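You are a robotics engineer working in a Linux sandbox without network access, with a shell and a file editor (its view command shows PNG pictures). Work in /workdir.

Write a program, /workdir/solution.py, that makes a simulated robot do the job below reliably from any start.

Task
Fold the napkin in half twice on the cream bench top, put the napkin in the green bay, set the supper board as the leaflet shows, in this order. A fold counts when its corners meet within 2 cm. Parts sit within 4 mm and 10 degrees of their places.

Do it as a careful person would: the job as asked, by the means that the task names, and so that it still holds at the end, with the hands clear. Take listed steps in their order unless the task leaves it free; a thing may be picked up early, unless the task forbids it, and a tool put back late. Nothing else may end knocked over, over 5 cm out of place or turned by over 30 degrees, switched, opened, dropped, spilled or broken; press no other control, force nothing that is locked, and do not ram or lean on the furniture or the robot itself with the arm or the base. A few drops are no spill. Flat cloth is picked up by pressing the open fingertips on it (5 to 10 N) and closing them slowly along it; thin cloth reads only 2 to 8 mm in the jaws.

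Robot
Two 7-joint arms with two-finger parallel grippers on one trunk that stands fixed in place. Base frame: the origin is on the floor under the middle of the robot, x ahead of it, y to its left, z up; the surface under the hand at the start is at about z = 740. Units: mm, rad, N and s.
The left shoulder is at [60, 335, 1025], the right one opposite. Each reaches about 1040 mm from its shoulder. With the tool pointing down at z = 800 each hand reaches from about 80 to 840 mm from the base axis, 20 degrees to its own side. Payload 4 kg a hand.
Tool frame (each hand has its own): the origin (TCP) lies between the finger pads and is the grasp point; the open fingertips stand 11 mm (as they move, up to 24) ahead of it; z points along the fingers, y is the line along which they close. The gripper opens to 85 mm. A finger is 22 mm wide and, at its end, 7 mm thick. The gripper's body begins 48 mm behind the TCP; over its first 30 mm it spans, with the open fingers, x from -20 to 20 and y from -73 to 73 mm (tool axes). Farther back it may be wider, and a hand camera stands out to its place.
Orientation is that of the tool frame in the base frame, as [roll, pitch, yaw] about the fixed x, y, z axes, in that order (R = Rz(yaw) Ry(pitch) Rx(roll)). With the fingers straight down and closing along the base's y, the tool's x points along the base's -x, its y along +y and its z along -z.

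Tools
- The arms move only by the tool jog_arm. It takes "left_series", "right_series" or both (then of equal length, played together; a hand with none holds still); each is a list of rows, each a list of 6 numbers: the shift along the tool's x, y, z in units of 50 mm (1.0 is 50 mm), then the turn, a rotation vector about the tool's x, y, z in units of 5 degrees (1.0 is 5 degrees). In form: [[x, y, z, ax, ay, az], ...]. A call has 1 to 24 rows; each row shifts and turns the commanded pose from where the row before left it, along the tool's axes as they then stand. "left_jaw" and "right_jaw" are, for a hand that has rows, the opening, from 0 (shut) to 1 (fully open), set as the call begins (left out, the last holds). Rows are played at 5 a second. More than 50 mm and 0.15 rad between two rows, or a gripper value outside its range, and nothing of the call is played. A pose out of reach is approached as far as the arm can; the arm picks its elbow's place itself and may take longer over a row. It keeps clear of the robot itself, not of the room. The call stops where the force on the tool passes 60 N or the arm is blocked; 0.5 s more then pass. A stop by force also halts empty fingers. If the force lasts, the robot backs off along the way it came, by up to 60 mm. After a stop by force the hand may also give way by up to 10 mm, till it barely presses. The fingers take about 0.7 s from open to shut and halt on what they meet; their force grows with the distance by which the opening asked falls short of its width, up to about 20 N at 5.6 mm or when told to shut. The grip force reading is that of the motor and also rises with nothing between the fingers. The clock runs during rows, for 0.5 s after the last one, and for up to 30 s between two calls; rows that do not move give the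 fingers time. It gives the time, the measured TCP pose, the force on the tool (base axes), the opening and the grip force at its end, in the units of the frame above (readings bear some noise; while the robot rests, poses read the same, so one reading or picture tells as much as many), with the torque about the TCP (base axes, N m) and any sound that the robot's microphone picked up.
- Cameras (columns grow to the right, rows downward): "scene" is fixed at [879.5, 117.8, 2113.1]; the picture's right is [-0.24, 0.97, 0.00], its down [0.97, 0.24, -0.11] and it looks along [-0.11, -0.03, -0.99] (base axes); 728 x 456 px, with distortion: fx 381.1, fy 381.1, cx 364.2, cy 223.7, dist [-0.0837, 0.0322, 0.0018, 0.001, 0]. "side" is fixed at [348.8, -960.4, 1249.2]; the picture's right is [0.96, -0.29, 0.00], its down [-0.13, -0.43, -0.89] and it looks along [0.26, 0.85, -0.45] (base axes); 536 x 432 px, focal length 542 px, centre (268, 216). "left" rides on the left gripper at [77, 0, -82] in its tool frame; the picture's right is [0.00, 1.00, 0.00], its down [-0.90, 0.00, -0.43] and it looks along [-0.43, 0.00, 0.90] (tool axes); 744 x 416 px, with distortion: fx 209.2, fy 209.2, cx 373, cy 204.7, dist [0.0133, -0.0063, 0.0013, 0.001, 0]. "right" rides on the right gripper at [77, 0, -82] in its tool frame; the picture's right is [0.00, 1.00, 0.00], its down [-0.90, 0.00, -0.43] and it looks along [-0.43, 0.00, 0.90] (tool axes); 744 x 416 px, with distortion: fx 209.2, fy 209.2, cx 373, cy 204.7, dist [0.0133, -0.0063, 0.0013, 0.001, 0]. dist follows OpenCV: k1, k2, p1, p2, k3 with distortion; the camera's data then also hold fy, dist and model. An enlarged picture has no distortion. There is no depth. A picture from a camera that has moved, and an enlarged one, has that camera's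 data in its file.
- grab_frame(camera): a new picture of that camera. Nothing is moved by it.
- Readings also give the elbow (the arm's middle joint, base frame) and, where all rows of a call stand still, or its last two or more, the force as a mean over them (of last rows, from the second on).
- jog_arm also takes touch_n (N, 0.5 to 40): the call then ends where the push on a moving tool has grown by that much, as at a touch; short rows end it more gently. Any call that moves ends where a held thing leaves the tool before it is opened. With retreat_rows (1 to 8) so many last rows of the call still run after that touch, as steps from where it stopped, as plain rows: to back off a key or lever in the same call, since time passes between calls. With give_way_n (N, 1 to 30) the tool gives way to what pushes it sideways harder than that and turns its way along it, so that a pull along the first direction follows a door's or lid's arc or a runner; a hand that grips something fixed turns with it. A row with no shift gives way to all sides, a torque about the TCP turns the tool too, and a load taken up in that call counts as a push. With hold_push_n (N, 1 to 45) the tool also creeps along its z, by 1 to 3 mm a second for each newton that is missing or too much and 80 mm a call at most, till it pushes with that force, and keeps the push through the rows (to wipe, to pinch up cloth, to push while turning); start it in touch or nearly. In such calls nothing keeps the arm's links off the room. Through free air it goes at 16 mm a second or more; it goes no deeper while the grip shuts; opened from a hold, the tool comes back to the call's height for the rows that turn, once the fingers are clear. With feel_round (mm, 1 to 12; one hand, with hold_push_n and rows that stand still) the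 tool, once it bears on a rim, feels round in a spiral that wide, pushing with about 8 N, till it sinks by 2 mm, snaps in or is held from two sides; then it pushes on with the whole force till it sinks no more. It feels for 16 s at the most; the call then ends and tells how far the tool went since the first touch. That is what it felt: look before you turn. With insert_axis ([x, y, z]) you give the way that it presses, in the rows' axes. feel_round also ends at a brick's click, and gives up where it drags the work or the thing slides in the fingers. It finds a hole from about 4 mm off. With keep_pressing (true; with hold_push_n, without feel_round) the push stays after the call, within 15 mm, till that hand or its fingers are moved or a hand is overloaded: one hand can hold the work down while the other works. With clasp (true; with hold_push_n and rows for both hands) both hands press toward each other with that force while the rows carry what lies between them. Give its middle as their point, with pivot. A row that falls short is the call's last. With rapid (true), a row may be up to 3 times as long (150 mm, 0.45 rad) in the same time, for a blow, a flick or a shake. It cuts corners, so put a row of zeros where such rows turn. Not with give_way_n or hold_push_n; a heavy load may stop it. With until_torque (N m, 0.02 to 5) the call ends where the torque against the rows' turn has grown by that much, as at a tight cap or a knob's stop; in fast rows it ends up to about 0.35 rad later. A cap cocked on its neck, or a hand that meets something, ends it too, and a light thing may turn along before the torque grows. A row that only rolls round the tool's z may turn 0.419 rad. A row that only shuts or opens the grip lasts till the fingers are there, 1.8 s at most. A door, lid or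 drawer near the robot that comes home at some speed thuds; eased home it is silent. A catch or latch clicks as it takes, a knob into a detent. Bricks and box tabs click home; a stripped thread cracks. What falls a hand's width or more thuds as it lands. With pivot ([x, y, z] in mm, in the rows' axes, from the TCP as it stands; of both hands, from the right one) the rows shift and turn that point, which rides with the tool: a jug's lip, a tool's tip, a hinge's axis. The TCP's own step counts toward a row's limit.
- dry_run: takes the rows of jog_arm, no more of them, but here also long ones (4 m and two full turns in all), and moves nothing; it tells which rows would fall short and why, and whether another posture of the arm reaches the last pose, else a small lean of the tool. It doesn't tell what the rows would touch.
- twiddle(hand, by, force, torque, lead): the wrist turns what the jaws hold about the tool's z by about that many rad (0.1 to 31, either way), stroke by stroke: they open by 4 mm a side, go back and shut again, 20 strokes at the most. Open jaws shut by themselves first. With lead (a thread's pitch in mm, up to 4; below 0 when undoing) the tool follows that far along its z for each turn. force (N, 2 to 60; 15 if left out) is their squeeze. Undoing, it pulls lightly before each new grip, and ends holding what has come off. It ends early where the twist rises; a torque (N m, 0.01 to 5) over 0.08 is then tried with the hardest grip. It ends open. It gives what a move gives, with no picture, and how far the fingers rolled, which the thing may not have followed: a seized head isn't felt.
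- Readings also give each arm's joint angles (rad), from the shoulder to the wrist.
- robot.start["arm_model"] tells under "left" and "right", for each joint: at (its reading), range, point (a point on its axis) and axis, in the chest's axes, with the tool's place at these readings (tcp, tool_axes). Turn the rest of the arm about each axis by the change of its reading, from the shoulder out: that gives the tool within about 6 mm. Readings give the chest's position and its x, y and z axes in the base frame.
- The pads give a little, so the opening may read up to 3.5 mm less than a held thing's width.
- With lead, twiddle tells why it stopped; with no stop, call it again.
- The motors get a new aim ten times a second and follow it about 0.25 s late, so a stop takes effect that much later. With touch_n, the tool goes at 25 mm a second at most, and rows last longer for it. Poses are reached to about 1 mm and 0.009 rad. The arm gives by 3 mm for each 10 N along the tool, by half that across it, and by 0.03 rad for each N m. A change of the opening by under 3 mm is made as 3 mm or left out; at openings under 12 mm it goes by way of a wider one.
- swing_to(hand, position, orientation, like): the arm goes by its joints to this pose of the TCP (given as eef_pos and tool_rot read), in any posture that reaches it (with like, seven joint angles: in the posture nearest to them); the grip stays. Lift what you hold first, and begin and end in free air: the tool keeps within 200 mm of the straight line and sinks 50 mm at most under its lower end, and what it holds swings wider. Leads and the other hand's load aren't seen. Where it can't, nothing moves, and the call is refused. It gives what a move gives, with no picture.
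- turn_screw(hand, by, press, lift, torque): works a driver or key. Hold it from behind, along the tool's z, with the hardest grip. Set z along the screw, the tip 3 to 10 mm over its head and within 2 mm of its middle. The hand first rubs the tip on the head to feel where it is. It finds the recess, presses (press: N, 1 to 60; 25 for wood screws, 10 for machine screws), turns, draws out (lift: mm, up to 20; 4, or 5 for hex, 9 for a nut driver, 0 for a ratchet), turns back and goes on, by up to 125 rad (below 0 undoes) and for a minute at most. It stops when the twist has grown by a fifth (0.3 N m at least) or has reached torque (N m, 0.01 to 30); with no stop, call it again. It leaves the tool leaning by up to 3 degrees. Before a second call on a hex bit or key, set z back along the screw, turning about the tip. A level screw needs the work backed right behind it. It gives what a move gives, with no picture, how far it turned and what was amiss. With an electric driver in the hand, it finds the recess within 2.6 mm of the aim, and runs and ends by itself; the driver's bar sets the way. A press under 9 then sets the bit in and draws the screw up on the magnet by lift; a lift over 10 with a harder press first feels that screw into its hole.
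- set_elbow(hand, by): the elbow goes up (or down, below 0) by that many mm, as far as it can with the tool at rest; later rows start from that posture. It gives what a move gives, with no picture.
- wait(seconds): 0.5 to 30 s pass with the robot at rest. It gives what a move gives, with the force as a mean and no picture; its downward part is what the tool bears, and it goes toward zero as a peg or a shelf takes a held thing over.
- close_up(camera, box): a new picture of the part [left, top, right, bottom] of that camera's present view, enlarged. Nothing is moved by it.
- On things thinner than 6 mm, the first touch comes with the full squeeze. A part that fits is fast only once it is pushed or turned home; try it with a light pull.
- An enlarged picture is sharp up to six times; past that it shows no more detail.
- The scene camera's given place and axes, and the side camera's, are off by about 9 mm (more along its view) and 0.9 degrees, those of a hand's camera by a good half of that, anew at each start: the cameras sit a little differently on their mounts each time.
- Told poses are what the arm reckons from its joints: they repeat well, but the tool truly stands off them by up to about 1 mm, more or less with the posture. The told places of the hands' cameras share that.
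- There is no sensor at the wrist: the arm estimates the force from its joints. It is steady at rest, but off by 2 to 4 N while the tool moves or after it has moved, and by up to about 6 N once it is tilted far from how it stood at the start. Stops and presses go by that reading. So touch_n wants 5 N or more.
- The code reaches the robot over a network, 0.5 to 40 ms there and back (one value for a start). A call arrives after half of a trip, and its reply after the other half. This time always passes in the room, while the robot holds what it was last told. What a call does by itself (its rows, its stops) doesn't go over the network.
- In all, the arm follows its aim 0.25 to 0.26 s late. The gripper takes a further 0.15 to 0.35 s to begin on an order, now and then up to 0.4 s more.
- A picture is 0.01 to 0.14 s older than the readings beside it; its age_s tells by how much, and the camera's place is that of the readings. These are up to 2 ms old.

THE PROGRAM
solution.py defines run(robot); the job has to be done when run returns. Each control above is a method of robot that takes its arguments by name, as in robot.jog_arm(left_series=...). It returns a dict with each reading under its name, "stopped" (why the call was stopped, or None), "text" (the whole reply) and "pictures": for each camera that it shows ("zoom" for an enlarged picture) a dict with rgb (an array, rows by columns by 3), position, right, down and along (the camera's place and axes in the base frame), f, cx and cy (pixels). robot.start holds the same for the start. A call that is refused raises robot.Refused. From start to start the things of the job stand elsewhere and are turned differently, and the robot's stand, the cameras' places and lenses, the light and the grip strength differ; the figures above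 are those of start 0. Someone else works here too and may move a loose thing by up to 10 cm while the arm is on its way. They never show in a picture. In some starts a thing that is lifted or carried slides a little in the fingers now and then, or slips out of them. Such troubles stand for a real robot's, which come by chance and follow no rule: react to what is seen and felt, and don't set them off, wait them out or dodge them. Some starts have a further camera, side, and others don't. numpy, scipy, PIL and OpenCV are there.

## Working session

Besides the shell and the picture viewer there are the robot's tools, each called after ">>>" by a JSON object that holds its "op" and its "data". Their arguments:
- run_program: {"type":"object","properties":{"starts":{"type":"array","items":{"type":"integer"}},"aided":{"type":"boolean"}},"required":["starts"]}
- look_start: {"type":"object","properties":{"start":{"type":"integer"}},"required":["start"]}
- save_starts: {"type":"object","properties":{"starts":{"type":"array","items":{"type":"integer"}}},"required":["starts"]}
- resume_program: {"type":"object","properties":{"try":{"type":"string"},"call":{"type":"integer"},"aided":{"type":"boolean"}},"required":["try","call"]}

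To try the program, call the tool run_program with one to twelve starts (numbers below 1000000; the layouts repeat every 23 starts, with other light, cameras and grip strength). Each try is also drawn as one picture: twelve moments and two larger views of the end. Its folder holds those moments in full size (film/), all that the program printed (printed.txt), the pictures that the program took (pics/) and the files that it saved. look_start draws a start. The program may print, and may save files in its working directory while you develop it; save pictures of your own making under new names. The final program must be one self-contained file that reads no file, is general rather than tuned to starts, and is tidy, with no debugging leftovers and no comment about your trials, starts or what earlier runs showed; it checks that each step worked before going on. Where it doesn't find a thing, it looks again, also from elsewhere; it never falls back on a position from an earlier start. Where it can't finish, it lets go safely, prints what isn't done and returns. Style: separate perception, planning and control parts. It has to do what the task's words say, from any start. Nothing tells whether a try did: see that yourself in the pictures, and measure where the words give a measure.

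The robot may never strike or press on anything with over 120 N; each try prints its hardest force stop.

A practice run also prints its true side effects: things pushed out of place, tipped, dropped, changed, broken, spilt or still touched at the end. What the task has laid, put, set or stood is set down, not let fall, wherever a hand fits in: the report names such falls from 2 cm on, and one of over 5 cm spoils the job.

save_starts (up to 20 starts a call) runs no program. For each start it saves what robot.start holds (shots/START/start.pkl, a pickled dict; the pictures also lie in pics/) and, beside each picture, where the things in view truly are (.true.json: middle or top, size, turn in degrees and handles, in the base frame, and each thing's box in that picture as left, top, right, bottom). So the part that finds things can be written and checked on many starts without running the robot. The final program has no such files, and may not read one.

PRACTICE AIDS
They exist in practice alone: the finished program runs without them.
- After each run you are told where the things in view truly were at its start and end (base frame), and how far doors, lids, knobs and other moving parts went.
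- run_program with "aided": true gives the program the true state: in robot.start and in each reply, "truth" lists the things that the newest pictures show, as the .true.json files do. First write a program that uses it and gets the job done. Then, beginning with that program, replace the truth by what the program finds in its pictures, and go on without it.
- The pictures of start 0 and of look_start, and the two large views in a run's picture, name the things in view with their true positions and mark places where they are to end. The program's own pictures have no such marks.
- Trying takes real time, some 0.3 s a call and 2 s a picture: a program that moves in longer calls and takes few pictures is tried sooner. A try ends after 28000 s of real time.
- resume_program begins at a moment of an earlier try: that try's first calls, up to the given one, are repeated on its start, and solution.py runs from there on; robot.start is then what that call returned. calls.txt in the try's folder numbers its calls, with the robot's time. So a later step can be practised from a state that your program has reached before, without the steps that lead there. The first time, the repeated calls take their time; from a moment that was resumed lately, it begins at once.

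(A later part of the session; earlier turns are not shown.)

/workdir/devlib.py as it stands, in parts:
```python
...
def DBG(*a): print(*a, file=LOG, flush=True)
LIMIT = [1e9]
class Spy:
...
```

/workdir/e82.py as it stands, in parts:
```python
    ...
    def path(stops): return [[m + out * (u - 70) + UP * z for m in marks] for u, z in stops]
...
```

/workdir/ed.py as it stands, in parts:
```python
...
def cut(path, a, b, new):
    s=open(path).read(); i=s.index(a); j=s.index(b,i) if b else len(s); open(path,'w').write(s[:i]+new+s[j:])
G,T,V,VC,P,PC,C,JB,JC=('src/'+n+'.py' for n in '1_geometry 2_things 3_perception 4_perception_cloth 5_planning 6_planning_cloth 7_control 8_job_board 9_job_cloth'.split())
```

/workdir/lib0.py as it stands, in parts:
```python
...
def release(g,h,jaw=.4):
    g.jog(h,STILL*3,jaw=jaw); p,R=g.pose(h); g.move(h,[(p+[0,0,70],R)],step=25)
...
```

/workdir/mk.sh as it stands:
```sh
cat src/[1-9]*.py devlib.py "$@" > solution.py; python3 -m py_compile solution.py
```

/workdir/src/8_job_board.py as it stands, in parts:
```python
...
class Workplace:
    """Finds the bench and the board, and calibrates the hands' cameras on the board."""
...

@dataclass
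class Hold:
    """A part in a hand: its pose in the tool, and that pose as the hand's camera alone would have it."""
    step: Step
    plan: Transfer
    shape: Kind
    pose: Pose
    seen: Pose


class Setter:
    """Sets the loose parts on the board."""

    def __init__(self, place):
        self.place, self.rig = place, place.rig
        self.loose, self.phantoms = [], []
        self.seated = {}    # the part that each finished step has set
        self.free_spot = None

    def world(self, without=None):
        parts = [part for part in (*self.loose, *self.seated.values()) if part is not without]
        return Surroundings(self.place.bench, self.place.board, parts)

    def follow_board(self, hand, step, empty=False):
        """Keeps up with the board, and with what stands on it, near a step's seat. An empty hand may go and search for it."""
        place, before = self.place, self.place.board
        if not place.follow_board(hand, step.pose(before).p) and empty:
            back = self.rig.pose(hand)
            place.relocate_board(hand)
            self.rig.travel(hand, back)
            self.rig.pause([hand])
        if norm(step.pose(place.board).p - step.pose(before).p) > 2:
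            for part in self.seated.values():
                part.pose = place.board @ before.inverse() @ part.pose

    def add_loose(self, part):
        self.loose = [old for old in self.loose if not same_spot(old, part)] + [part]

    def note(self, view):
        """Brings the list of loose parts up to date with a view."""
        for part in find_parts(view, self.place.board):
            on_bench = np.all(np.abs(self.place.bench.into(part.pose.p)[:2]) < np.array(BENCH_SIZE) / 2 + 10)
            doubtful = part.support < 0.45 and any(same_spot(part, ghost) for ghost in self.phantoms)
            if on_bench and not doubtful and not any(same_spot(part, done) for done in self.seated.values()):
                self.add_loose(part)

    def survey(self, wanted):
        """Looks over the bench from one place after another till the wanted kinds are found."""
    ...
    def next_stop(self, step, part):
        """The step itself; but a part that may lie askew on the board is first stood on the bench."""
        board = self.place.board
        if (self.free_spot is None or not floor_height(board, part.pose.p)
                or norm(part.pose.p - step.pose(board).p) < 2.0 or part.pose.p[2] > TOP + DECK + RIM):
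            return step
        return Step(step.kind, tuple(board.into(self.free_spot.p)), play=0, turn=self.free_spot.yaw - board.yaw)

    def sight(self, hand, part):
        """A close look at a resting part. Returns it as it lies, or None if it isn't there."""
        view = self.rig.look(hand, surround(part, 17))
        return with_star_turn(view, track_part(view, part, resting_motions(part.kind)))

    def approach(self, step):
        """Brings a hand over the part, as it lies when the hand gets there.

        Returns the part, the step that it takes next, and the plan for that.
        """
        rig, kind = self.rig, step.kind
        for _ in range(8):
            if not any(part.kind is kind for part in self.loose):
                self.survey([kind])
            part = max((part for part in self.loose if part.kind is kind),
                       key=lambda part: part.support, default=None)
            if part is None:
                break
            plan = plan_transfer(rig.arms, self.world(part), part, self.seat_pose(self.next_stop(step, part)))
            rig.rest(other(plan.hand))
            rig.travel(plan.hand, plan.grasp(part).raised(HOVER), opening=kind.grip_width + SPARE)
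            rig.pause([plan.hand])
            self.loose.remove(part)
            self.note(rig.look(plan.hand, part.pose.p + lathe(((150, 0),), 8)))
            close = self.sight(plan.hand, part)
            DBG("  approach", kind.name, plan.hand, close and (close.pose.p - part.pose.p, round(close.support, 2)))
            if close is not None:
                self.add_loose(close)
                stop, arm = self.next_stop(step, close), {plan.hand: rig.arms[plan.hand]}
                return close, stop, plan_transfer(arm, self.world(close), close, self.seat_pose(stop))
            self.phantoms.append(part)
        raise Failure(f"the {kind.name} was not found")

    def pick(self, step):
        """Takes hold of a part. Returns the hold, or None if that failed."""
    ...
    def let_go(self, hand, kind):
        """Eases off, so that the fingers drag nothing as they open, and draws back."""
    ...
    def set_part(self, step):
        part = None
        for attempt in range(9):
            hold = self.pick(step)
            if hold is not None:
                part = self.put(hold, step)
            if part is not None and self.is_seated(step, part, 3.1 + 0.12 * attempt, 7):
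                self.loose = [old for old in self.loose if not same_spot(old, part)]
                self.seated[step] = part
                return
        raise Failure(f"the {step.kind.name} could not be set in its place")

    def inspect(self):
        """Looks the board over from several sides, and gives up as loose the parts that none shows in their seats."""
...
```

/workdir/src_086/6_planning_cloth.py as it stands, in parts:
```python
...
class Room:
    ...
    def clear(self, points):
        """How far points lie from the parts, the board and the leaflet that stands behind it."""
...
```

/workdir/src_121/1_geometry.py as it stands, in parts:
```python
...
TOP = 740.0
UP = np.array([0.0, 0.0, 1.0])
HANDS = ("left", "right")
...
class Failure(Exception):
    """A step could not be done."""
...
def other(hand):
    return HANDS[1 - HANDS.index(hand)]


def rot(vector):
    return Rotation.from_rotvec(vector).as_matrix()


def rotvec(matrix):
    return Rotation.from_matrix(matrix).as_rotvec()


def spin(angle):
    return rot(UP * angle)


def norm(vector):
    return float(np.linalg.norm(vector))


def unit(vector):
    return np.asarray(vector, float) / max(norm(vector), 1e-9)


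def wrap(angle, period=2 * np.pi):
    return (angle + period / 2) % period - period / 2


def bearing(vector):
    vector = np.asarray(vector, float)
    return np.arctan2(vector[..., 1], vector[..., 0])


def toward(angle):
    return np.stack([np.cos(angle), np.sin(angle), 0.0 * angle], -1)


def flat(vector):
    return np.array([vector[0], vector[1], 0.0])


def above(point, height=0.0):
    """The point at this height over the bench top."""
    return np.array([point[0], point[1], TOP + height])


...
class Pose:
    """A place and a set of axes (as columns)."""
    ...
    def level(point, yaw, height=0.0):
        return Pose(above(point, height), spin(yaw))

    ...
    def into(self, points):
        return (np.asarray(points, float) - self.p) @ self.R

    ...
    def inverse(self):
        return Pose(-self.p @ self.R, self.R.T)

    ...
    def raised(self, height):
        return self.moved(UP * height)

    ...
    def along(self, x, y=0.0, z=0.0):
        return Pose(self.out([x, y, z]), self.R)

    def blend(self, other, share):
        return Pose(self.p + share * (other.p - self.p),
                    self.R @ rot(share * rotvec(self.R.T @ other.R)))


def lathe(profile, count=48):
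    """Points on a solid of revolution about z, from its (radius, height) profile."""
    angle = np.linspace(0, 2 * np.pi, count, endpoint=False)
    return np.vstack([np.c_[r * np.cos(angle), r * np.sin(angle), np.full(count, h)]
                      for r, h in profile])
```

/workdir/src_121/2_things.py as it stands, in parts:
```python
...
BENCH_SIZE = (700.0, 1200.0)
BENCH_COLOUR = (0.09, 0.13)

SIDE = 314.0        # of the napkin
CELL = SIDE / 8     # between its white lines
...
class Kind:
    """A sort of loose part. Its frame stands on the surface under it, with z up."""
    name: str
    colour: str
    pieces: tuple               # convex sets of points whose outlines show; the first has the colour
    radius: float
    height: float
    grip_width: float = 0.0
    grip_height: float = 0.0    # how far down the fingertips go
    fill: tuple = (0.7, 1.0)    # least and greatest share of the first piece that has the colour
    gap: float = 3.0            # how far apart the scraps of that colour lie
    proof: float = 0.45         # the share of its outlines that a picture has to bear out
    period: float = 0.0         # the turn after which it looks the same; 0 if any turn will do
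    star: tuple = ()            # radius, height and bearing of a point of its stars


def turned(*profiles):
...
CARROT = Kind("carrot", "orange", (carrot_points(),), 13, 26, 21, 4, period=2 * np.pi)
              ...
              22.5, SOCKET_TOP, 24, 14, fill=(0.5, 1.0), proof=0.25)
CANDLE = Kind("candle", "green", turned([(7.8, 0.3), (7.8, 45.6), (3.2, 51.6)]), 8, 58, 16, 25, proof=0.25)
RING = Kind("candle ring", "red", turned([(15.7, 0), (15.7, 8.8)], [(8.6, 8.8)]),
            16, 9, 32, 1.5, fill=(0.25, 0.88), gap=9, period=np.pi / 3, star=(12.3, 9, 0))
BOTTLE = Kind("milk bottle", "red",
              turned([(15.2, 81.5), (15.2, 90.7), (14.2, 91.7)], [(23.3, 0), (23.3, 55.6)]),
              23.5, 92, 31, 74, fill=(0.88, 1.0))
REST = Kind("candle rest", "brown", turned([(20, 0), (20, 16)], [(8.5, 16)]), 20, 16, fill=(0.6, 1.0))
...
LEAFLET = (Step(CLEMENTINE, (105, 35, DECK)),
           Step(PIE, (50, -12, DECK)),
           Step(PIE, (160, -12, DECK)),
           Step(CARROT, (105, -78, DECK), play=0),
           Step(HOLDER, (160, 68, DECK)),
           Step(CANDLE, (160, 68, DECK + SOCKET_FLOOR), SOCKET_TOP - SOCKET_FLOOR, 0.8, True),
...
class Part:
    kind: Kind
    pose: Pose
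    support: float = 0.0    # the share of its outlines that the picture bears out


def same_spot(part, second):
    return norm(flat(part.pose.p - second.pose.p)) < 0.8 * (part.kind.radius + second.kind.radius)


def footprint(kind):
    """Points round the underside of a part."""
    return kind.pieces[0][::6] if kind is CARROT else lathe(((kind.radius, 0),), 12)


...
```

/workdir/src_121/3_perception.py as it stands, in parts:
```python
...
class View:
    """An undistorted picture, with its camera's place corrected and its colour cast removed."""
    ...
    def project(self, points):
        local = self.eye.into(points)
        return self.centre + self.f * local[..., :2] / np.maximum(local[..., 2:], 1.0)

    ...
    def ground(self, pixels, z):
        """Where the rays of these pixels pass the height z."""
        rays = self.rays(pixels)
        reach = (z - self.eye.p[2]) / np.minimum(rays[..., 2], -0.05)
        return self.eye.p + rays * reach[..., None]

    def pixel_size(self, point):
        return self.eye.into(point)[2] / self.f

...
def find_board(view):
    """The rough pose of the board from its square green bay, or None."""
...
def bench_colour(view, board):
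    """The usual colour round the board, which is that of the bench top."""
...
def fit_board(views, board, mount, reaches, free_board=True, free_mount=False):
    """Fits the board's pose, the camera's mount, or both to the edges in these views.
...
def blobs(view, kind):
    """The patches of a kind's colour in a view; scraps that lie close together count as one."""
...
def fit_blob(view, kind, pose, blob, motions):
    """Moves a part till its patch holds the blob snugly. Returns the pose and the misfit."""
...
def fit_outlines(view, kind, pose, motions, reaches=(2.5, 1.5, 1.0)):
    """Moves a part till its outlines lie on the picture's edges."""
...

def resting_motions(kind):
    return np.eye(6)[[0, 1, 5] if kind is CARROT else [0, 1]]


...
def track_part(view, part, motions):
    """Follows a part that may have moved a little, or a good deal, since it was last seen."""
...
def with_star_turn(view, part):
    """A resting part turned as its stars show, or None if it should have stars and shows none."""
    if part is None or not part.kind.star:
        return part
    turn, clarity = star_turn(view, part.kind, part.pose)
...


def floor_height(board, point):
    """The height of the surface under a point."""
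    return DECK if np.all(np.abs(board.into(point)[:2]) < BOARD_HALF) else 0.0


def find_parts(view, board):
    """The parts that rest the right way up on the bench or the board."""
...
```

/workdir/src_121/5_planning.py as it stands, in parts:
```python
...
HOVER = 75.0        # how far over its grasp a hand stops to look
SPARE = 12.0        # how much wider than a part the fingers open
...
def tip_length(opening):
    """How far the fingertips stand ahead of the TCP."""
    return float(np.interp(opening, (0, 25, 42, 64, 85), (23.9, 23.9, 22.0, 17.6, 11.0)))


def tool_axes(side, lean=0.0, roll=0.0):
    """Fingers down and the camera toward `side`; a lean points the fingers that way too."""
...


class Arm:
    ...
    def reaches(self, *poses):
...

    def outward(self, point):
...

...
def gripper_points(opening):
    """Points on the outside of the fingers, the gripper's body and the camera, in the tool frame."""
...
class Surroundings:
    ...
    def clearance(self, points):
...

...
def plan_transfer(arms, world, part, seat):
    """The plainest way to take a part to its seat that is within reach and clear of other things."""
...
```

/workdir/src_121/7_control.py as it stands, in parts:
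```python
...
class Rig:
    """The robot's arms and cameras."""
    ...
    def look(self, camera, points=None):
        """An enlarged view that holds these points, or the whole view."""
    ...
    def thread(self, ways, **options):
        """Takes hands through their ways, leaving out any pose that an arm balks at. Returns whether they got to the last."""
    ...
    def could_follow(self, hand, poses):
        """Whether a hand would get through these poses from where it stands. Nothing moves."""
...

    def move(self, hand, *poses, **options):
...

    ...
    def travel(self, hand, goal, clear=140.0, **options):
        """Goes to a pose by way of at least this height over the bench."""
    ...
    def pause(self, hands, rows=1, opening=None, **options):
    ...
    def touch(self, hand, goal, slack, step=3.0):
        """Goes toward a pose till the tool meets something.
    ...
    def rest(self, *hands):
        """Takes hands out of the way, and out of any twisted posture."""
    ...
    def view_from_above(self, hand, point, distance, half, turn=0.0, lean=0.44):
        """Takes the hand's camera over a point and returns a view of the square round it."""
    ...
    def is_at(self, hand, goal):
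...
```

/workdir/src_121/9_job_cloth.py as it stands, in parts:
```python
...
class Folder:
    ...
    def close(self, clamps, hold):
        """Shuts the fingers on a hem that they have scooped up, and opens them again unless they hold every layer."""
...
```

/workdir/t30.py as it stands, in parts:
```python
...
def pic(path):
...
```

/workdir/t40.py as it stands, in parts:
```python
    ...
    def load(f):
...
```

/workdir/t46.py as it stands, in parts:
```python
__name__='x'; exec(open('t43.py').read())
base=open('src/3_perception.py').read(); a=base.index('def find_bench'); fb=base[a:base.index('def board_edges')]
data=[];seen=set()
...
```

```bash
cd /workdir && cat > calib.py <<'EOF'
exec(open('t30.py').read().split('def looks')[0])
np.set_printoptions(precision=1,suppress=True)
def calib(d):
    f=f'v/cal_{os.path.basename(d)}.pkl'
    if os.path.exists(f):
        m,t,p,y=pickle.load(open(f,'rb')); return m,t,Pose.level(p,y)
    F=sorted(glob.glob(d+'/pics/*_zoom.png'))
    board=find_board(View(pic(F[0]),np.zeros(6),(0,0)))
    v=View(pic(F[1]),np.zeros(6),(0,0)); tint=bench_colour(v,board)-BENCH_COLOUR
    board=find_board(v) or board
    board,_,_=fit_board([v],board,np.zeros(6),(16,8))
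    vs=[v]+[View(pic(f),np.zeros(6),tint) for f in F[2:5]]
    board,mount,agree=fit_board(vs,board,np.zeros(6),(12,8,4,3,2),free_mount=True)
    pickle.dump((mount,tint,board.p,board.yaw),open(f,'wb')); return mount,tint,board
EOF
cat > t54.py <<'EOF'
exec(open('calib.py').read())
from multiprocessing import Pool
def one(d):
    mount,tint,board=calib(d); F=sorted(glob.glob(d+'/pics/*_zoom.png'))
    w=View(pic(F[-7]),mount,tint); b,_,ag=fit_board([w],board,mount,(12,6,3,2)); board=b if ag>55 else board
    v=View(pic(F[-3]),mount,tint); seat=LEAFLET[3].pose(board); m=resting_motions(CARROT); s=d[5:]+' '
    for x in (-9,-6,-3,0,3,6):
        c=fit_outlines(v,CARROT,seat.along(x),m); s+=' %.1f:%.2f'%(seat.into(c.pose.p)[0],c.support)
    for blob in blobs(v,CARROT):
        pose,mis=fit_blob(v,CARROT,seat,blob,m)
        if norm(pose.p-seat.p)<25: c=fit_outlines(v,CARROT,pose,m); s+=' | blob %.1f (%.2f) -> %.1f:%.2f'%(seat.into(pose.p)[0],mis,seat.into(c.pose.p)[0],c.support)
    return s
if __name__=='__main__':
    D=[d for d in sorted(glob.glob('runs/121_*')+glob.glob('runs/118_*')) if '142' not in d]
    for s in Pool(4).map(one,D): print(s)
EOF
time python3 t54.py
```

```text
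118_start124  -6.1:0.52 -0.7:0.90 -0.5:0.77 -0.5:0.78 4.5:0.77 5.2:0.75 | blob -0.8 (0.27) -> -0.5:0.77
118_start125  -7.4:0.45 -5.6:0.42 -0.8:0.97 -0.8:0.97 4.7:0.77 4.7:0.77 | blob -1.1 (0.24) -> -0.8:0.97
118_start126  4.0:0.77 3.9:0.77 -0.6:0.83 -0.6:0.87 4.1:0.80 3.9:0.77 | blob -0.4 (0.52) -> -0.6:0.78
118_start127  4.4:0.75 5.7:0.73 0.5:0.78 0.5:0.83 4.8:0.75 5.7:0.80 | blob 0.8 (0.58) -> 0.4:0.83
118_start128  5.6:0.78 -0.2:0.75 -0.2:0.73 -0.2:0.70 5.0:0.73 5.7:0.82 | blob -0.0 (0.52) -> -0.1:0.70
118_start129  5.4:0.80 -5.8:0.37 2.6:0.80 2.6:0.80 5.4:0.80 5.5:0.77 | blob 1.2 (0.67) -> 2.5:0.78
118_start130  -5.5:0.45 -5.4:0.43 0.6:0.98 0.6:0.98 0.6:0.98 5.3:0.82 | blob 0.4 (0.22) -> 0.6:0.98
118_start131  4.5:0.82 -0.7:0.90 -0.7:0.88 -0.7:0.93 4.7:0.85 4.7:0.85 | blob -1.0 (0.36) -> -0.7:0.88
118_start132  -5.5:0.48 2.6:0.78 -0.1:0.75 -0.1:0.78 4.1:0.77 5.7:0.75 | blob 0.1 (0.50) -> -0.1:0.75
118_start133  3.8:0.78 -0.2:0.83 3.4:0.78 1.9:0.80 4.9:0.82 4.9:0.83 | blob -0.3 (0.77) -> 1.8:0.80
118_start134  2.4:0.75 -1.8:0.70 -1.2:0.95 -1.2:0.93 4.4:0.83 4.4:0.82 | blob -1.6 (0.37) -> -1.2:0.93
118_start135  4.1:0.88 -2.4:0.50 -0.2:0.83 -0.2:0.82 5.4:0.92 5.4:0.92 | blob -0.6 (0.36) -> -0.2:0.82
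121_start136  3.8:0.80 3.1:0.85 -0.1:0.92 0.1:0.92 3.2:0.83 5.0:0.77 | blob 0.7 (0.65) -> -0.1:0.92
121_start137  4.7:0.78 0.3:0.85 0.3:0.85 0.3:0.85 6.0:0.78 6.0:0.75 | blob 0.7 (0.60) -> 0.3:0.88
121_start138  6.4:0.78 -3.1:0.47 0.9:0.78 0.9:0.78 0.9:0.78 6.4:0.78 | blob 0.8 (0.30) -> 0.9:0.78
121_start139  -4.9:0.45 -4.9:0.47 1.4:0.88 1.4:0.88 1.5:0.88 7.0:0.80 | blob 1.1 (0.27) -> 1.4:0.88
121_start140  -5.5:0.47 4.2:0.63 -0.2:0.72 -0.3:0.68 5.5:0.78 5.5:0.77 | blob 0.1 (0.52) -> -0.3:0.68
121_start141  5.8:0.75 5.1:0.77 0.5:0.77 0.5:0.75 3.9:0.87 6.3:0.80 | blob 0.8 (0.39) -> 0.5:0.75
121_start144  -3.2:0.47 -0.4:0.82 -0.4:0.77 -0.4:0.82 4.2:0.70 5.4:0.77 | blob -0.7 (0.18) -> -0.4:0.82
121_start145  -5.6:0.48 -5.6:0.48 0.8:0.67 0.6:0.67 0.7:0.62 8.8:0.72 | blob -0.5 (0.90) -> 0.7:0.65
121_start146  -5.9:0.45 -0.3:0.78 -0.3:0.78 -0.3:0.80 4.9:0.77 5.5:0.77 | blob -0.5 (0.34) -> -0.3:0.80
121_start148  -7.0:0.45 -5.5:0.50 0.1:0.95 0.1:0.95 5.0:0.78 5.5:0.78 | blob -0.1 (0.22) -> 0.1:0.95
121_start153  -5.5:0.95 -5.5:0.95 -1.6:0.77 0.0:0.87 4.7:0.52 0.0:0.83 | blob -5.7 (0.20) -> -5.5:0.95
real	0m15.349s
user	0m29.245s
sys	0m0.646s
```

```bash
cd /workdir && cat > t55.py <<'EOF'
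exec(open('calib.py').read())
from multiprocessing import Pool
def series(d):
    mount,tint,board=calib(d); F=sorted(glob.glob(d+'/pics/*_zoom.png'))
    # the carrot's pictures: found by an orange blob that fills the view
    out=[]; seen=None
    for i in range(len(F)-62,len(F)-40):
        v=View(pic(F[i]),mount,tint)
        if seen is None:
            c=[p for p in find_parts(v,board) if p.kind is CARROT and norm(p.pose.p-v.eye.p)<165 and p.pose.p[2]<TOP+1]
            if c:
                last=c[0]; k=i
                v2=View(pic(F[i+1]),mount,tint)
                if 2<norm(v2.eye.p-v.eye.p)<13 and v2.eye.p[2]>v.eye.p[2]:
                    y=v.told.R[:,0]; R=np.array([np.cross(y,unit(v.told.R@[0,.43,.9])),y,unit(v.told.R@[0,.43,.9])]).T
                    cam=v.eye.inverse()@Pose(v.eye.p,R); sh=np.c_[R.T,np.zeros((3,3))]
                    seen=v.eye.inverse()@fit_outlines(v,CARROT,last.pose,sh).pose; n=0
            continue
        n+=1
        if n>3: break
        b=v.eye@seen; R=(v.eye@cam).R; sh=np.c_[R.T,np.zeros((3,3))]; s='%s %s still %.2f'%(d[-3:],F[i][-12:-9],fit_outlines(v,CARROT,b,sh[1:2],(1.5,1)).support)
        for m in (sh,np.vstack([sh,np.r_[0,0,0,R[:,1]]])):
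            for blob in blobs(v,CARROT):
                pose,mis=fit_blob(v,CARROT,b,blob,m)
                if mis<1.5 and norm(pose.p-b.p)<25:
                    c=fit_outlines(v,CARROT,pose,m); f=lambda q:'%s %.0f'%(b.into(q.out([0,0,9.3]))-[0,0,9.3],np.degrees(rotvec(b.R.T@q.R)[1]))
                    s+=' | %s (%.2f) > %s %.2f'%(f(pose),mis,f(c.pose),c.support)
        out.append(s)
    return '\n'.join(out[1:])
if __name__=='__main__':
    for s in Pool(4).map(series,[f'runs/121_start{s}' for s in (153,148,136,137,138,139,140,141,144,145)]): print(s)
EOF
time python3 t55.py
```

```text
153 409 still 0.52 | [-2.5 -0.   0.8] 0 (0.92) > [-0.6  1.3  4.8] 0 0.52
153 412 still 0.48 | [-2.5 -0.1  0.7] 0 (0.92) > [0.3 1.7 6. ] 0 0.58
148 394 still 0.90 | [0.3 0.3 0.7] 0 (0.18) > [0.3 0.1 0.4] 0 0.88 | [0.3 0.4 0.8] -0 (0.17) > [0.2 0.6 1.7] -2 0.90
148 397 still 0.90 | [0.3 0.3 0.7] 0 (0.17) > [0.2 0.2 0.3] 0 0.90 | [0.3 0.4 1. ] -0 (0.17) > [0.2 0.5 1.5] -2 0.92
136 399 still 0.85 | [ 2.3  3.4 12.1] 0 (0.90) > [0.2 1.  5.9] 0 0.68 | [ 4.2  4.8 17.8] -7 (0.88) > [ 3.9  4.8 18.9] -4 0.55
136 402 still 0.80 | [ 2.  3. 11.] 0 (0.77) > [0.1 1.1 6.4] 0 0.63 | [ 3.7  4.3 16.4] -7 (0.75) > [0.9 0.9 5.3] 4 0.72
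137 394 still 0.83 | [ 0.4 -0.2  2. ] 0 (0.24) > [ 0.2 -0.2  0.6] 0 0.87 | [ 0.4 -0.2  2. ] 0 (0.24) > [ 0.6 -0.1  2.6] -3 0.78
137 398 still 0.80 | [ 2.1  1.  11.4] 0 (0.94) > [ 0.4 -0.   7.5] 0 0.65 | [1.4 0.9 6.7] 7 (0.90) > [ 0.5 -0.   6. ] 3 0.67
138 399 still 0.87 | [ 0.4 -0.2  1. ] 0 (0.22) > [ 0.3 -0.2  0.7] 0 0.88 | [ 0.5 -0.2  0.8] 0 (0.21) > [-0.1 -0.2  2. ] -2 0.88
138 402 still 0.92 | [ 0.5 -0.2  0.8] 0 (0.21) > [ 0.3 -0.2  0.6] 0 0.88 | [ 0.4 -0.2  1.1] -0 (0.21) > [ 0.  -0.2  1.7] -2 0.87
139 446 still 0.85 | [0.1 0.  1.3] 0 (0.26) > [0.1 0.  0.4] 0 0.85 | [0.7 0.6 5.6] -6 (0.23) > [0.1 0.1 2.1] -3 0.88
139 449 still 0.87 | [ 0.1 -0.   1.2] 0 (0.28) > [0.1 0.  0.4] 0 0.83 | [0.9 0.6 6.6] -7 (0.22) > [0.1 0.1 2.1] -3 0.88
140 387 still 0.80 | [ 0.3 -0.1  1.9] 0 (0.21) > [ 0.1 -0.3  0.6] 0 0.85 | [ 1.  -0.1  4.3] -3 (0.19) > [ 0.6 -0.1  2.8] -3 0.82
140 390 still 0.83 | [1.7 0.8 9. ] 0 (0.65) > [0.9 0.  6.8] 0 0.70 | [ 4.3  1.1 16.6] -9 (0.63) > [ 0.8 -0.1  5.9] 3 0.73
141 458 still 0.68 | [ 0.8 -0.1  1.6] 0 (0.29) > [ 0.8 -0.   1.4] 0 0.73 | [ 0.9 -0.1  0.7] 1 (0.28) > [ 0.6 -0.   3.2] -3 0.72
141 461 still 0.72 | [ 0.7 -0.1  1.7] 0 (0.29) > [ 0.8 -0.1  1.4] 0 0.75 | [ 0.9 -0.1  0.4] 2 (0.28) > [ 0.6 -0.1  2.8] -2 0.72
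144 406 still 0.93 | [ 0.4 -0.1  1.2] 0 (0.20) > [ 0.2 -0.2  0.2] 0 0.90 | [ 1.2 -0.1  4.5] -4 (0.17) > [ 0.5 -0.1  1.7] -2 0.90
144 409 still 0.92 | [ 0.5 -0.1  1.5] 0 (0.19) > [ 0.2 -0.2  0.2] 0 0.95 | [ 0.9 -0.   3.4] -2 (0.18) > [ 0.5 -0.1  1.7] -2 0.92
145 393 still 0.83 | [ 2.   0.9 12.9] 0 (0.85) > [ 0.8 -0.   8.3] 0 0.68 | [ 1.7  0.8 11.2] 2 (0.83) > [ 1.1 -0.1  7.3] 7 0.62
145 396 still 0.85 | [ 2.3  1.1 15.5] 0 (0.93) > [ 0.5 -0.1  5.5] 0 0.73 | [ 2.   1.  13.2] 3 (0.90) > [ 1.2 -0.1  8.1] 8 0.63
real	0m5.367s
user	0m9.874s
sys	0m0.264s
```

```bash
cd /workdir && cat ed.py | head -20; cat > /tmp/p.py <<'EOF'
import os; os.chdir('/workdir')
def sub(f, a, b):
    s = open(f).read(); assert s.count(a) == 1, (f, a, s.count(a)); open(f, 'w').write(s.replace(a, b))
T, P, L, J = 'src/2_things.py', 'src/3_perception.py', 'src/5_planning.py', 'src/8_job_board.py'
sub(T, '''    star: tuple = ()            # radius, height and bearing of a point of its stars
''', '''    star: tuple = ()            # radius, height and bearing of a point of its stars
    waist: float = 0.0          # how far from its foot a tall part is taken once it has toppled
''')
sub(T, "8, 58, 16, 25, proof=0.25)", "8, 58, 16, 25, proof=0.25, waist=31)")
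sub(T, "23.5, 92, 31, 74, fill=(0.88, 1.0))", "23.5, 92, 31, 74, fill=(0.88, 1.0), waist=43)")
sub(T, '''    support: float = 0.0    # the share of its outlines that the picture bears out
''', '''    support: float = 0.0    # the share of its outlines that the picture bears out

    @property
    def toppled(self):
        return self.pose.R[2, 2] < 0.5


def lying(kind, waist, yaw):
    """The pose of a tall part on its side, with its waist at this point and its top toward `yaw`."""
    return Pose(waist, spin(yaw) @ rot([0, np.pi / 2, 0])).along(0, 0, -kind.waist)
''')
sub(P, '''def resting_motions(kind):
    return np.eye(6)[[0, 1, 5] if kind is CARROT else [0, 1]]
''', '''def resting_motions(kind, toppled=False):
    return np.eye(6)[[0, 1, 5] if kind is CARROT or toppled else [0, 1]]
''')
sub(P, '''def floor_height(board, point):''', '''def with_ends(view, part):
    """A resting carrot shifted to where its colour ends, since its long sides fit anywhere along it."""
    if part is None or part.kind is not CARROT:
        return part
    lengthwise = np.r_[part.pose.R[:, 0], 0, 0, 0][None]
    fits = [fit_blob(view, CARROT, part.pose, blob, lengthwise)[::-1] for blob in blobs(view, CARROT)]
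    return replace(part, pose=min([(1.0, part.pose)] + fits, key=lambda fit: fit[0])[1])


def floor_height(board, point):''')
s = open(P).read().rstrip('\n') + '''


def find_toppled(view, board, kind):
    """A part of this kind that lies on its side, or None."""
    patch, motions, found = kind.pieces[0], resting_motions(kind, True), []
    for blob, yaw in product(blobs(view, kind), np.arange(12) * np.pi / 6):
        z = TOP + kind.radius + floor_height(board, view.ground(blob.middle, TOP + kind.radius))
        guess = lying(kind, view.ground(blob.middle, z) + (kind.waist - patch[:, 2].mean()) * toward(yaw), yaw)
        model = view.project(guess.out(patch)).astype(np.float32)
        if 0.4 < blob.area / max(cv2.contourArea(cv2.convexHull(model)), 1) < 1.5:
            pose, misfit = fit_blob(view, kind, guess, blob, motions)
            if misfit < 1.0 + 0.5 * view.pixel_size(pose.p):
                part = fit_outlines(view, kind, pose, motions, (8, 4, 2, 1))
                found.append((part.support - misfit, part))
    part = max(found, key=lambda fit: fit[0], default=(0, None))[1]
    return part if part and part.support > 0.45 else None


'''
open(P, 'w').write(s)
s = open(L).read().rstrip('\n') + '''


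@dataclass
class Righting:
    """How a toppled part is taken, the poses that turn it over, and where it then is."""
    hand: str
    grasp: Pose
    way: list
    goal: Pose


def toppled_grasps(part):
    """Tool poses that hold a toppled part by its waist, the fingers leaning toward its foot."""
    kind, yaw = part.kind, bearing(part.pose.R[:, 2])
    waist, width = part.pose.out([0, 0, kind.waist]), 2 * kind.radius
    for side, lean in product((0, np.pi), np.radians(np.arange(-25, 66, 10))):
        tool = Pose(waist, rot(lean * toward(yaw + np.pi / 2)) @ tool_axes(yaw + side)).along(0, 0, 7 - tip_length(width))
        lowest = tool.out(gripper_points(width)[:12])[:, 2].min()
        yield tool.raised(max(0.0, waist[2] - kind.radius + 1.5 - lowest))


def plan_righting(arms, world, part):
    """Ways to stand a toppled part up on the bench, the plainest first; the last only lay it with its top toward an arm."""
    kind = part.kind
    body = lathe(((kind.radius, 0), (kind.radius, kind.height)), 8)
    points = np.vstack([gripper_points(2 * kind.radius + SPARE), lathe(((48, -150), (56, -230)), 8)])
    middle = above(part.pose.out([0, 0, kind.waist]))
    spots = [spot for spot in [middle] + [middle + far * toward(turn * np.pi / 3) for far in (80, 160) for turn in range(6)]
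             if np.all(np.abs(world.bench.into(spot)[:2]) < np.divide(BENCH_SIZE, 2) - 55) and world.clearance(spot + body) > 20]

    def rate(arm, tool):
        off, placed = wrap(tool.yaw - arm.outward(tool.p)), tool.out(points)
        if abs(off) > 2.4 or not arm.reaches(tool, tool.raised(70)) or placed[24:, 2].min() < TOP + 8:
            return np.inf
        return 0.12 * off ** 2 + world.cost(placed) + (1 + tool.R[2, 2]) ** 2

    options = []
    for (hand, arm), grasp in product(arms.items(), toppled_grasps(part)):
        effort, grip = rate(arm, grasp), part.pose.inverse() @ grasp
        goals = [(0, Pose.level(spot, turn * np.pi / 6)) for spot in spots for turn in range(12)]
        goals += [(2 + abs(turn) / 2, lying(kind, spot + kind.radius * UP, arm.outward(spot) + np.pi + turn))
                  for spot in spots for turn in (-1.2, -0.6, 0, 0.6, 1.2)]
        cost, goal = min(((effort + extra + rate(arm, goal @ grip) + norm(flat(goal.p - middle)) / 400, goal)
                          for extra, goal in goals if effort < 4), key=price, default=(np.inf, None))
        if cost < 6:
            way = [grasp.blend(goal @ grip, share) for share in np.linspace(0, 1, 9)]
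            loads = [pose.out(np.vstack([points, grip.into(body)])) for pose in way]
            lift = max(max(world.lift(load), TOP + 15 - load[:, 2].min()) for load in loads)
            options.append((cost, Righting(hand, grasp, [pose.raised(lift) for pose in way] + [way[-1].raised(8)], goal)))
    return [plan for _, plan in sorted(options, key=price)]


'''
open(L, 'w').write(s)
sub(J, '''        self.free_spot = None

''', '''        self.free_spot = None
        self.upset = set()  # the tall kinds that may have toppled

''')
sub(J, '''        for part in find_parts(view, self.place.board):
            on_bench''', '''        board = self.place.board
        for part in filter(None, find_parts(view, board) + [find_toppled(view, board, kind) for kind in self.upset]):
            on_bench''')
sub(J, "        return with_star_turn(view, track_part(view, part, resting_motions(part.kind)))\n",
       "        return with_ends(view, with_star_turn(view, track_part(view, part, resting_motions(part.kind, part.toppled))))\n")
sub(J, '''    def approach(self, step):''', '''    def stand_up(self, part):
        """Stands a toppled part up again, or lays it so that this can be done next."""
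        rig, kind = self.rig, replace(part.kind, grip_width=2 * part.kind.radius)
        self.loose = [old for old in self.loose if old.kind is not part.kind]
        hand = min(HANDS, key=lambda name: norm(part.pose.p - rig.arms[name].shoulder))
        rig.rest(other(hand))
        view = rig.view_from_above(hand, part.pose.out([0, 0, kind.waist]), 210, 90, lean=0.15)
        part = find_toppled(view, self.place.board, part.kind)
        DBG("  toppled", part and (part.pose.p, round(np.degrees(bearing(part.pose.R[:, 2]))), round(part.support, 2)))
        if part is None:
            return
        for plan in plan_righting(rig.arms, self.world(), part)[:10]:
            hand, hover = plan.hand, plan.grasp.raised(HOVER)
            if rig.could_follow(hand, rig.way(hand, hover)[::2] + [hover, plan.grasp] + plan.way):
                break
        else:
            raise Failure(f"the {kind.name} has toppled where it cannot be stood up")
        DBG("  righting", hand, "leans", [round(np.degrees(np.arccos(-p.R[2, 2]))) for p in (plan.grasp, plan.way[-1])], plan.goal.p, "stands" if plan.goal.R[2, 2] > 0.5 else "lies")
        rig.rest(other(hand))
        rig.travel(hand, hover, opening=kind.grip_width + 1.5 * SPARE)
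        rig.pause([hand])
        seen = self.sight(hand, part)
        DBG("  seen", seen and (seen.pose.p - part.pose.p, round(seen.support, 2)))
        if seen is not None and rig.is_at(hand, hover):
            rig.move(hand, plan.grasp.raised(2 * kind.radius), step=20)
            rig.touch(hand, seen.pose @ part.pose.inverse() @ plan.grasp, 2, step=4)
            rig.grip([hand], kind.grip_width - 10)
            DBG("  gripped", rig.width(hand), rig.pose(hand).p - plan.grasp.p)
            if abs(rig.width(hand) + 1 - kind.grip_width) < 4 and rig.thread({hand: plan.way}, step=20):
                self.add_loose(Part(part.kind, plan.goal, 2.0))
            if rig.width(hand) > kind.grip_width - 5:
                rig.touch(hand, rig.pose(hand).raised(TOP - 10 - rig.pose(hand).p[2]), 0, step=3)
            DBG("  down", rig.width(hand), rig.pose(hand).p - plan.way[-1].raised(-8).p)
            self.let_go(hand, kind)
        rig.rest(hand)

    def approach(self, step):''')
sub(J, '''        for _ in range(8):
            if not any(part.kind is kind for part in self.loose):
                self.survey([kind])
''', '''        for _ in range(10):
            if not any(part.kind is kind for part in self.loose):
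                self.suspect(kind)
                self.survey([kind])
''')
sub(J, '''                break
            plan = plan_transfer(rig.arms''', '''                break
            if part.toppled:
                self.stand_up(part)
                continue
            plan = plan_transfer(rig.arms''')
sub(J, '''            if close is not None:
                self.add_loose(close)
''', '''            if close is not None and not any(seen.kind is kind and seen.toppled and seen.support > close.support
                                             for seen in self.loose):
                self.add_loose(close)
''')
sub(J, '''    def note(self, view):''', '''    def suspect(self, kind):
        """From now on a tall part of this kind is also looked for lying down."""
        self.upset = {kind} if kind.waist else set()

    def note(self, view):''')
sub(J, '''                self.seated[step] = part
                return
''', '''                self.seated[step] = part
                self.upset.clear()
                return
            self.suspect(step.kind)
''')
EOF
python3 /tmp/p.py && cat > t56.py <<'EOF'
exec(open('calib.py').read())
import time
d='runs/121_start142'; mount,tint,board=calib(d)
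for n in (716,717,740,741,744,747,750,753,756,759,762,765):
    v=View(pic(f'{d}/pics/{n}_zoom.png'),mount,tint); t=time.time(); p=find_toppled(v,board,BOTTLE); q=find_toppled(v,board,CANDLE)
    print(n,p and (p.pose.out([0,0,46]),round(np.degrees(bearing(p.pose.R[:,2]))),round(p.support,2)),q and (q.pose.p,q.support),round(time.time()-t,1))
d='runs/121_start153'; mount,tint,board=calib(d); seat=LEAFLET[3].pose(board)
for n in (427,574):
    v=View(pic(f'{d}/pics/{n}_zoom.png'),mount,tint); c=with_ends(v,track_part(v,Part(CARROT,seat),resting_motions(CARROT))); print(n,seat.into(c.pose.p))
EOF
python3 t56.py
```

```text
def sub(path, old, new, count=1):
    s=open(path).read(); assert old in s, (path, old[:50]); open(path,'w').write(s.replace(old,new,count))
def cut(path, a, b, new):
    s=open(path).read(); i=s.index(a); j=s.index(b,i) if b else len(s); open(path,'w').write(s[:i]+new+s[j:])
G,T,V,VC,P,PC,C,JB,JC=('src/'+n+'.py' for n in '1_geometry 2_things 3_perception 4_perception_cloth 5_planning 6_planning_cloth 7_control 8_job_board 9_job_cloth'.split())
716 None None 0.0
717 None None 0.0
740 (array([ 641.9, -473.1,  763.5]), 67, 0.68) None 0.4
741 (array([ 641.8, -473.2,  763.5]), 67, 0.69) None 0.2
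744 (array([ 640.6, -471.5,  763.5]), 67, 0.65) (array([ 803.8, -357.3,  760. ]), 0.55) 0.6
747 (array([ 642.4, -472.5,  763.5]), 67, 0.84) None 0.5
750 (array([ 641.8, -472.4,  763.5]), 67, 0.68) None 0.2
753 None None 0.0
756 (array([ 642.5, -471.7,  763.5]), 67, 0.54) (array([ 959., -190.,  748.]), 0.65) 0.5
759 (array([ 641.5, -470.9,  763.5]), 67, 0.88) None 0.7
762 (array([ 641.9, -473.9,  763.5]), 67, 0.68) None 0.7
765 None None 0.0
427 [-0.7 -7.5  0. ]
574 [-6.   1.2  0. ]
```

```bash
cd /workdir && python3 - <<'EOF'
from ed import *
sub(JB, '''            on_bench = np.all(np.abs(self.place.bench.into(part.pose.p)[:2]) < np.array(BENCH_SIZE) / 2 + 10)
''', '''            local = self.place.bench.into(part.pose.p)[:2]
            on_bench = np.all(np.abs(local) < np.array(BENCH_SIZE) / 2 + 10) and not (part.toppled and local[0] > LEAFLET_FOOT)
''')
sub(T, 'BENCH_COLOUR = (0.09, 0.13)\n', 'BENCH_COLOUR = (0.09, 0.13)\nLEAFLET_FOOT = 85.0     # behind the middle of the bench; what seems to lie farther back may be a picture\n')
cut(JB, '''            if abs(rig.width(hand) + 1 - kind.grip_width) < 4 and rig.thread''', '''            self.let_go(hand, kind)
        rig.rest(hand)''', '''            if abs(rig.width(hand) + 1 - kind.grip_width) < 4:
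                arrived = rig.thread({hand: plan.way}, step=20)
                if not arrived:
                    rig.move(hand, plan.way[0], step=20)
                rig.touch(hand, (plan.release if arrived else plan.grasp).raised(-5), 7)
                DBG("  down", arrived, rig.width(hand), rig.pose(hand).p - plan.release.p)
                self.add_loose(Part(part.kind, plan.goal if arrived else part.pose, 2.0))
''')
sub(P, '''    way: list
    goal: Pose
''', '''    way: list
    release: Pose
    goal: Pose
''')
sub(P, '''Righting(hand, grasp, [pose.raised(lift) for pose in way] + [way[-1].raised(8)], goal)))''',
       '''Righting(hand, grasp, [pose.raised(lift) for pose in way] + [way[-1].raised(8)], way[-1], goal)))''')
EOF
cat > t57.py <<'EOF'
exec(open('calib.py').read())
from multiprocessing import Pool
def one(d):
    mount,tint,board=calib(d); F=sorted(glob.glob(d+'/pics/*_zoom.png'))
    v=View(pic(F[5]),np.zeros(6),(0,0)); tint2=bench_colour(v,board)-BENCH_COLOUR
    _,mount2,_=fit_board([v,View(pic(F[6]),np.zeros(6),tint2)],board,np.zeros(6),(16,10,6,3,2),False,True)
    s=d[5:]; got=[]
    for i in range(len(F)-62,len(F)-38):
        best=None
        for m,t in ((mount,tint),(mount2,tint2)):
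            v=View(pic(F[i]),m,t); seat=LEAFLET[3].pose(board); L=v.eye.into(seat.p)
            if not (150<norm(L)<260 and abs(L[0])<30 and abs(L[1])<.25*L[2]): break
            b,_,ag=fit_board([View(pic(F[i-1]),m,t)],board,m,(3,2))
            c=track_part(v,Part(CARROT,seat),resting_motions(CARROT))
            if c and (best is None or ag>best[0]): best=(ag,seat.into(c.pose.p)[0],seat.into(with_ends(v,c).pose.p)[0],c.support)
        if best: got.append(' %s: %.1f>%.1f (%.2f)'%(F[i][-12:-9],*best[1:]))
    v=View(pic(F[-3]),mount,tint); c=track_part(v,Part(CARROT,LEAFLET[3].pose(board)),resting_motions(CARROT)); seat=LEAFLET[3].pose(board)
    return s+''.join(got[-1:])+' | final %.1f>%.1f'%(seat.into(c.pose.p)[0],seat.into(with_ends(v,c).pose.p)[0])
if __name__=='__main__':
    D=[d for d in sorted(glob.glob('runs/121_*')+glob.glob('runs/118_*')) if '142' not in d]
    for s in Pool(4).map(one,D): print(s)
EOF
time python3 t57.py
```

```text
118_start124 503: -0.2>-0.5 (1.00) | final -0.5>-0.8
118_start125 427: -0.1>-0.1 (0.47) | final -0.8>-1.1
118_start126 432: -0.2>-0.7 (0.98) | final -0.8>-0.7
118_start127 434: 0.7>0.1 (0.95) | final 0.4>0.5
118_start128 432: 0.3>0.1 (0.92) | final -0.2>-0.1
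118_start129 445: 0.6>0.6 (0.92) | final 2.1>0.8
118_start130 511: 1.7>1.7 (0.72) | final 0.6>0.5
118_start131 | final -0.8>-1.0
118_start132 451: -0.2>-0.4 (0.88) | final -0.3>-0.1
118_start133 450: -0.1>-0.4 (1.00) | final 3.4>-0.5
118_start134 442: -0.9>-1.1 (1.00) | final -1.4>-1.8
118_start135 466: -0.0>-0.4 (1.00) | final -0.4>-0.8
121_start136 417: 0.4>0.4 (0.93) | final 0.0>0.4
121_start137 413: 0.6>0.3 (0.88) | final 0.2>0.3
121_start138 418: 1.3>1.3 (0.97) | final 0.9>0.8
121_start139 464: 1.8>1.5 (0.98) | final 1.3>1.0
121_start140 406: 0.3>-0.2 (0.98) | final -0.1>-0.0
121_start141 476: 0.7>0.2 (0.83) | final -0.1>0.1
121_start144 424: -0.1>-0.5 (0.97) | final -0.3>-0.6
121_start145 412: 1.3>1.3 (0.88) | final 0.6>0.6
121_start146 438: -0.0>-0.4 (1.00) | final -0.5>-0.8
121_start148 413: -0.0>-0.2 (0.90) | final -0.4>-0.7
121_start153 409: -0.6>-0.6 (0.50) | final -0.2>-6.0
real	0m13.559s
user	0m24.652s
sys	0m0.905s
```

```bash
cd /workdir && cat > e122.py <<'EOF'
def run(robot):
    rig = Rig(Spy(robot)); LIMIT[0] = 900
    rng = np.random.default_rng(int(rig.lenses['scene'].f * 10))
    def truth(kind):
        rig.look('scene'); t = Spy.me.truth[kind.name]; return np.array(t['centre']) - [0, 0, TOP], t['yaw']
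    def topple(setter, step):
        kind = step.kind; hold = setter.pick(step) or setter.pick(step); hand = hold.plan.hand
        rig.move(hand, rig.pose(hand).raised(20)); tool = rig.pose(hand); foot = (tool @ hold.pose).p
        world = setter.world()
        for _ in range(300):
            spot = above(foot + rng.uniform(0, 0.6) * (step.pose(place.board).p - foot) + rng.normal(0, 25, 3)); yaw = rng.uniform(-np.pi, np.pi)
            line = np.array([spot + s * toward(yaw) for s in np.linspace(-25, 1.5 * kind.height, 8)])
            goal = Pose(spot + UP * (4 + 0.6 * kind.radius), rot(0.62 * toward(yaw + np.pi / 2))) @ Pose(np.zeros(3), (tool @ hold.pose).R) @ hold.pose.inverse()
            if (np.all(np.abs(place.bench.into(line)[:, :2]) < np.divide(BENCH_SIZE, 2) - 45) and world.clearance(line) > 10 + kind.radius / 2 and rig.arms[hand].reaches(goal.raised(50))
                    and world.clearance(goal.out(gripper_points(70))) > 8 and goal.out(gripper_points(70))[:, 2].min() > TOP + 4 and place.bench.into(spot)[0] < 20): break
        else: DBG('no place to topple'); goal = tool.raised(-19); yaw = 0
        rig.move(hand, tool.raised(50), goal.raised(60), goal, step=25); rig.grip([hand], 70); rig.move(hand, goal.raised(110), step=15); rig.pause([hand], 5)
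        setter.add_loose(Part(kind, Pose.level(spot, 0), 2.0))
        DBG('TOPPLE', kind.name, 'toward', round(np.degrees(wrap(yaw - rig.arms[hand].outward(spot)))), truth(kind), Spy.me.time)
    try:
        place = Workplace(rig); setter = Setter(place); setter.survey([step.kind for step in LEAFLET])
        for step in LEAFLET:
            if step.kind.waist:
                for k in range(2):
                    topple(setter, step)
                    try: setter.approach(step); DBG('RESULT', truth(step.kind), Spy.me.time)
                    except Failure as e:
                        DBG('FAILED', e, truth(step.kind), Spy.me.time); setter.upset.clear(); break
                    setter.upset.clear()
                else: setter.set_part(step)
            elif step.kind is not RING: setter.set_part(step)
    except Failure as e:
        print(e); DBG('FAILED', e)
EOF
sh mk.sh e122.py
```

```text
(no output)
```

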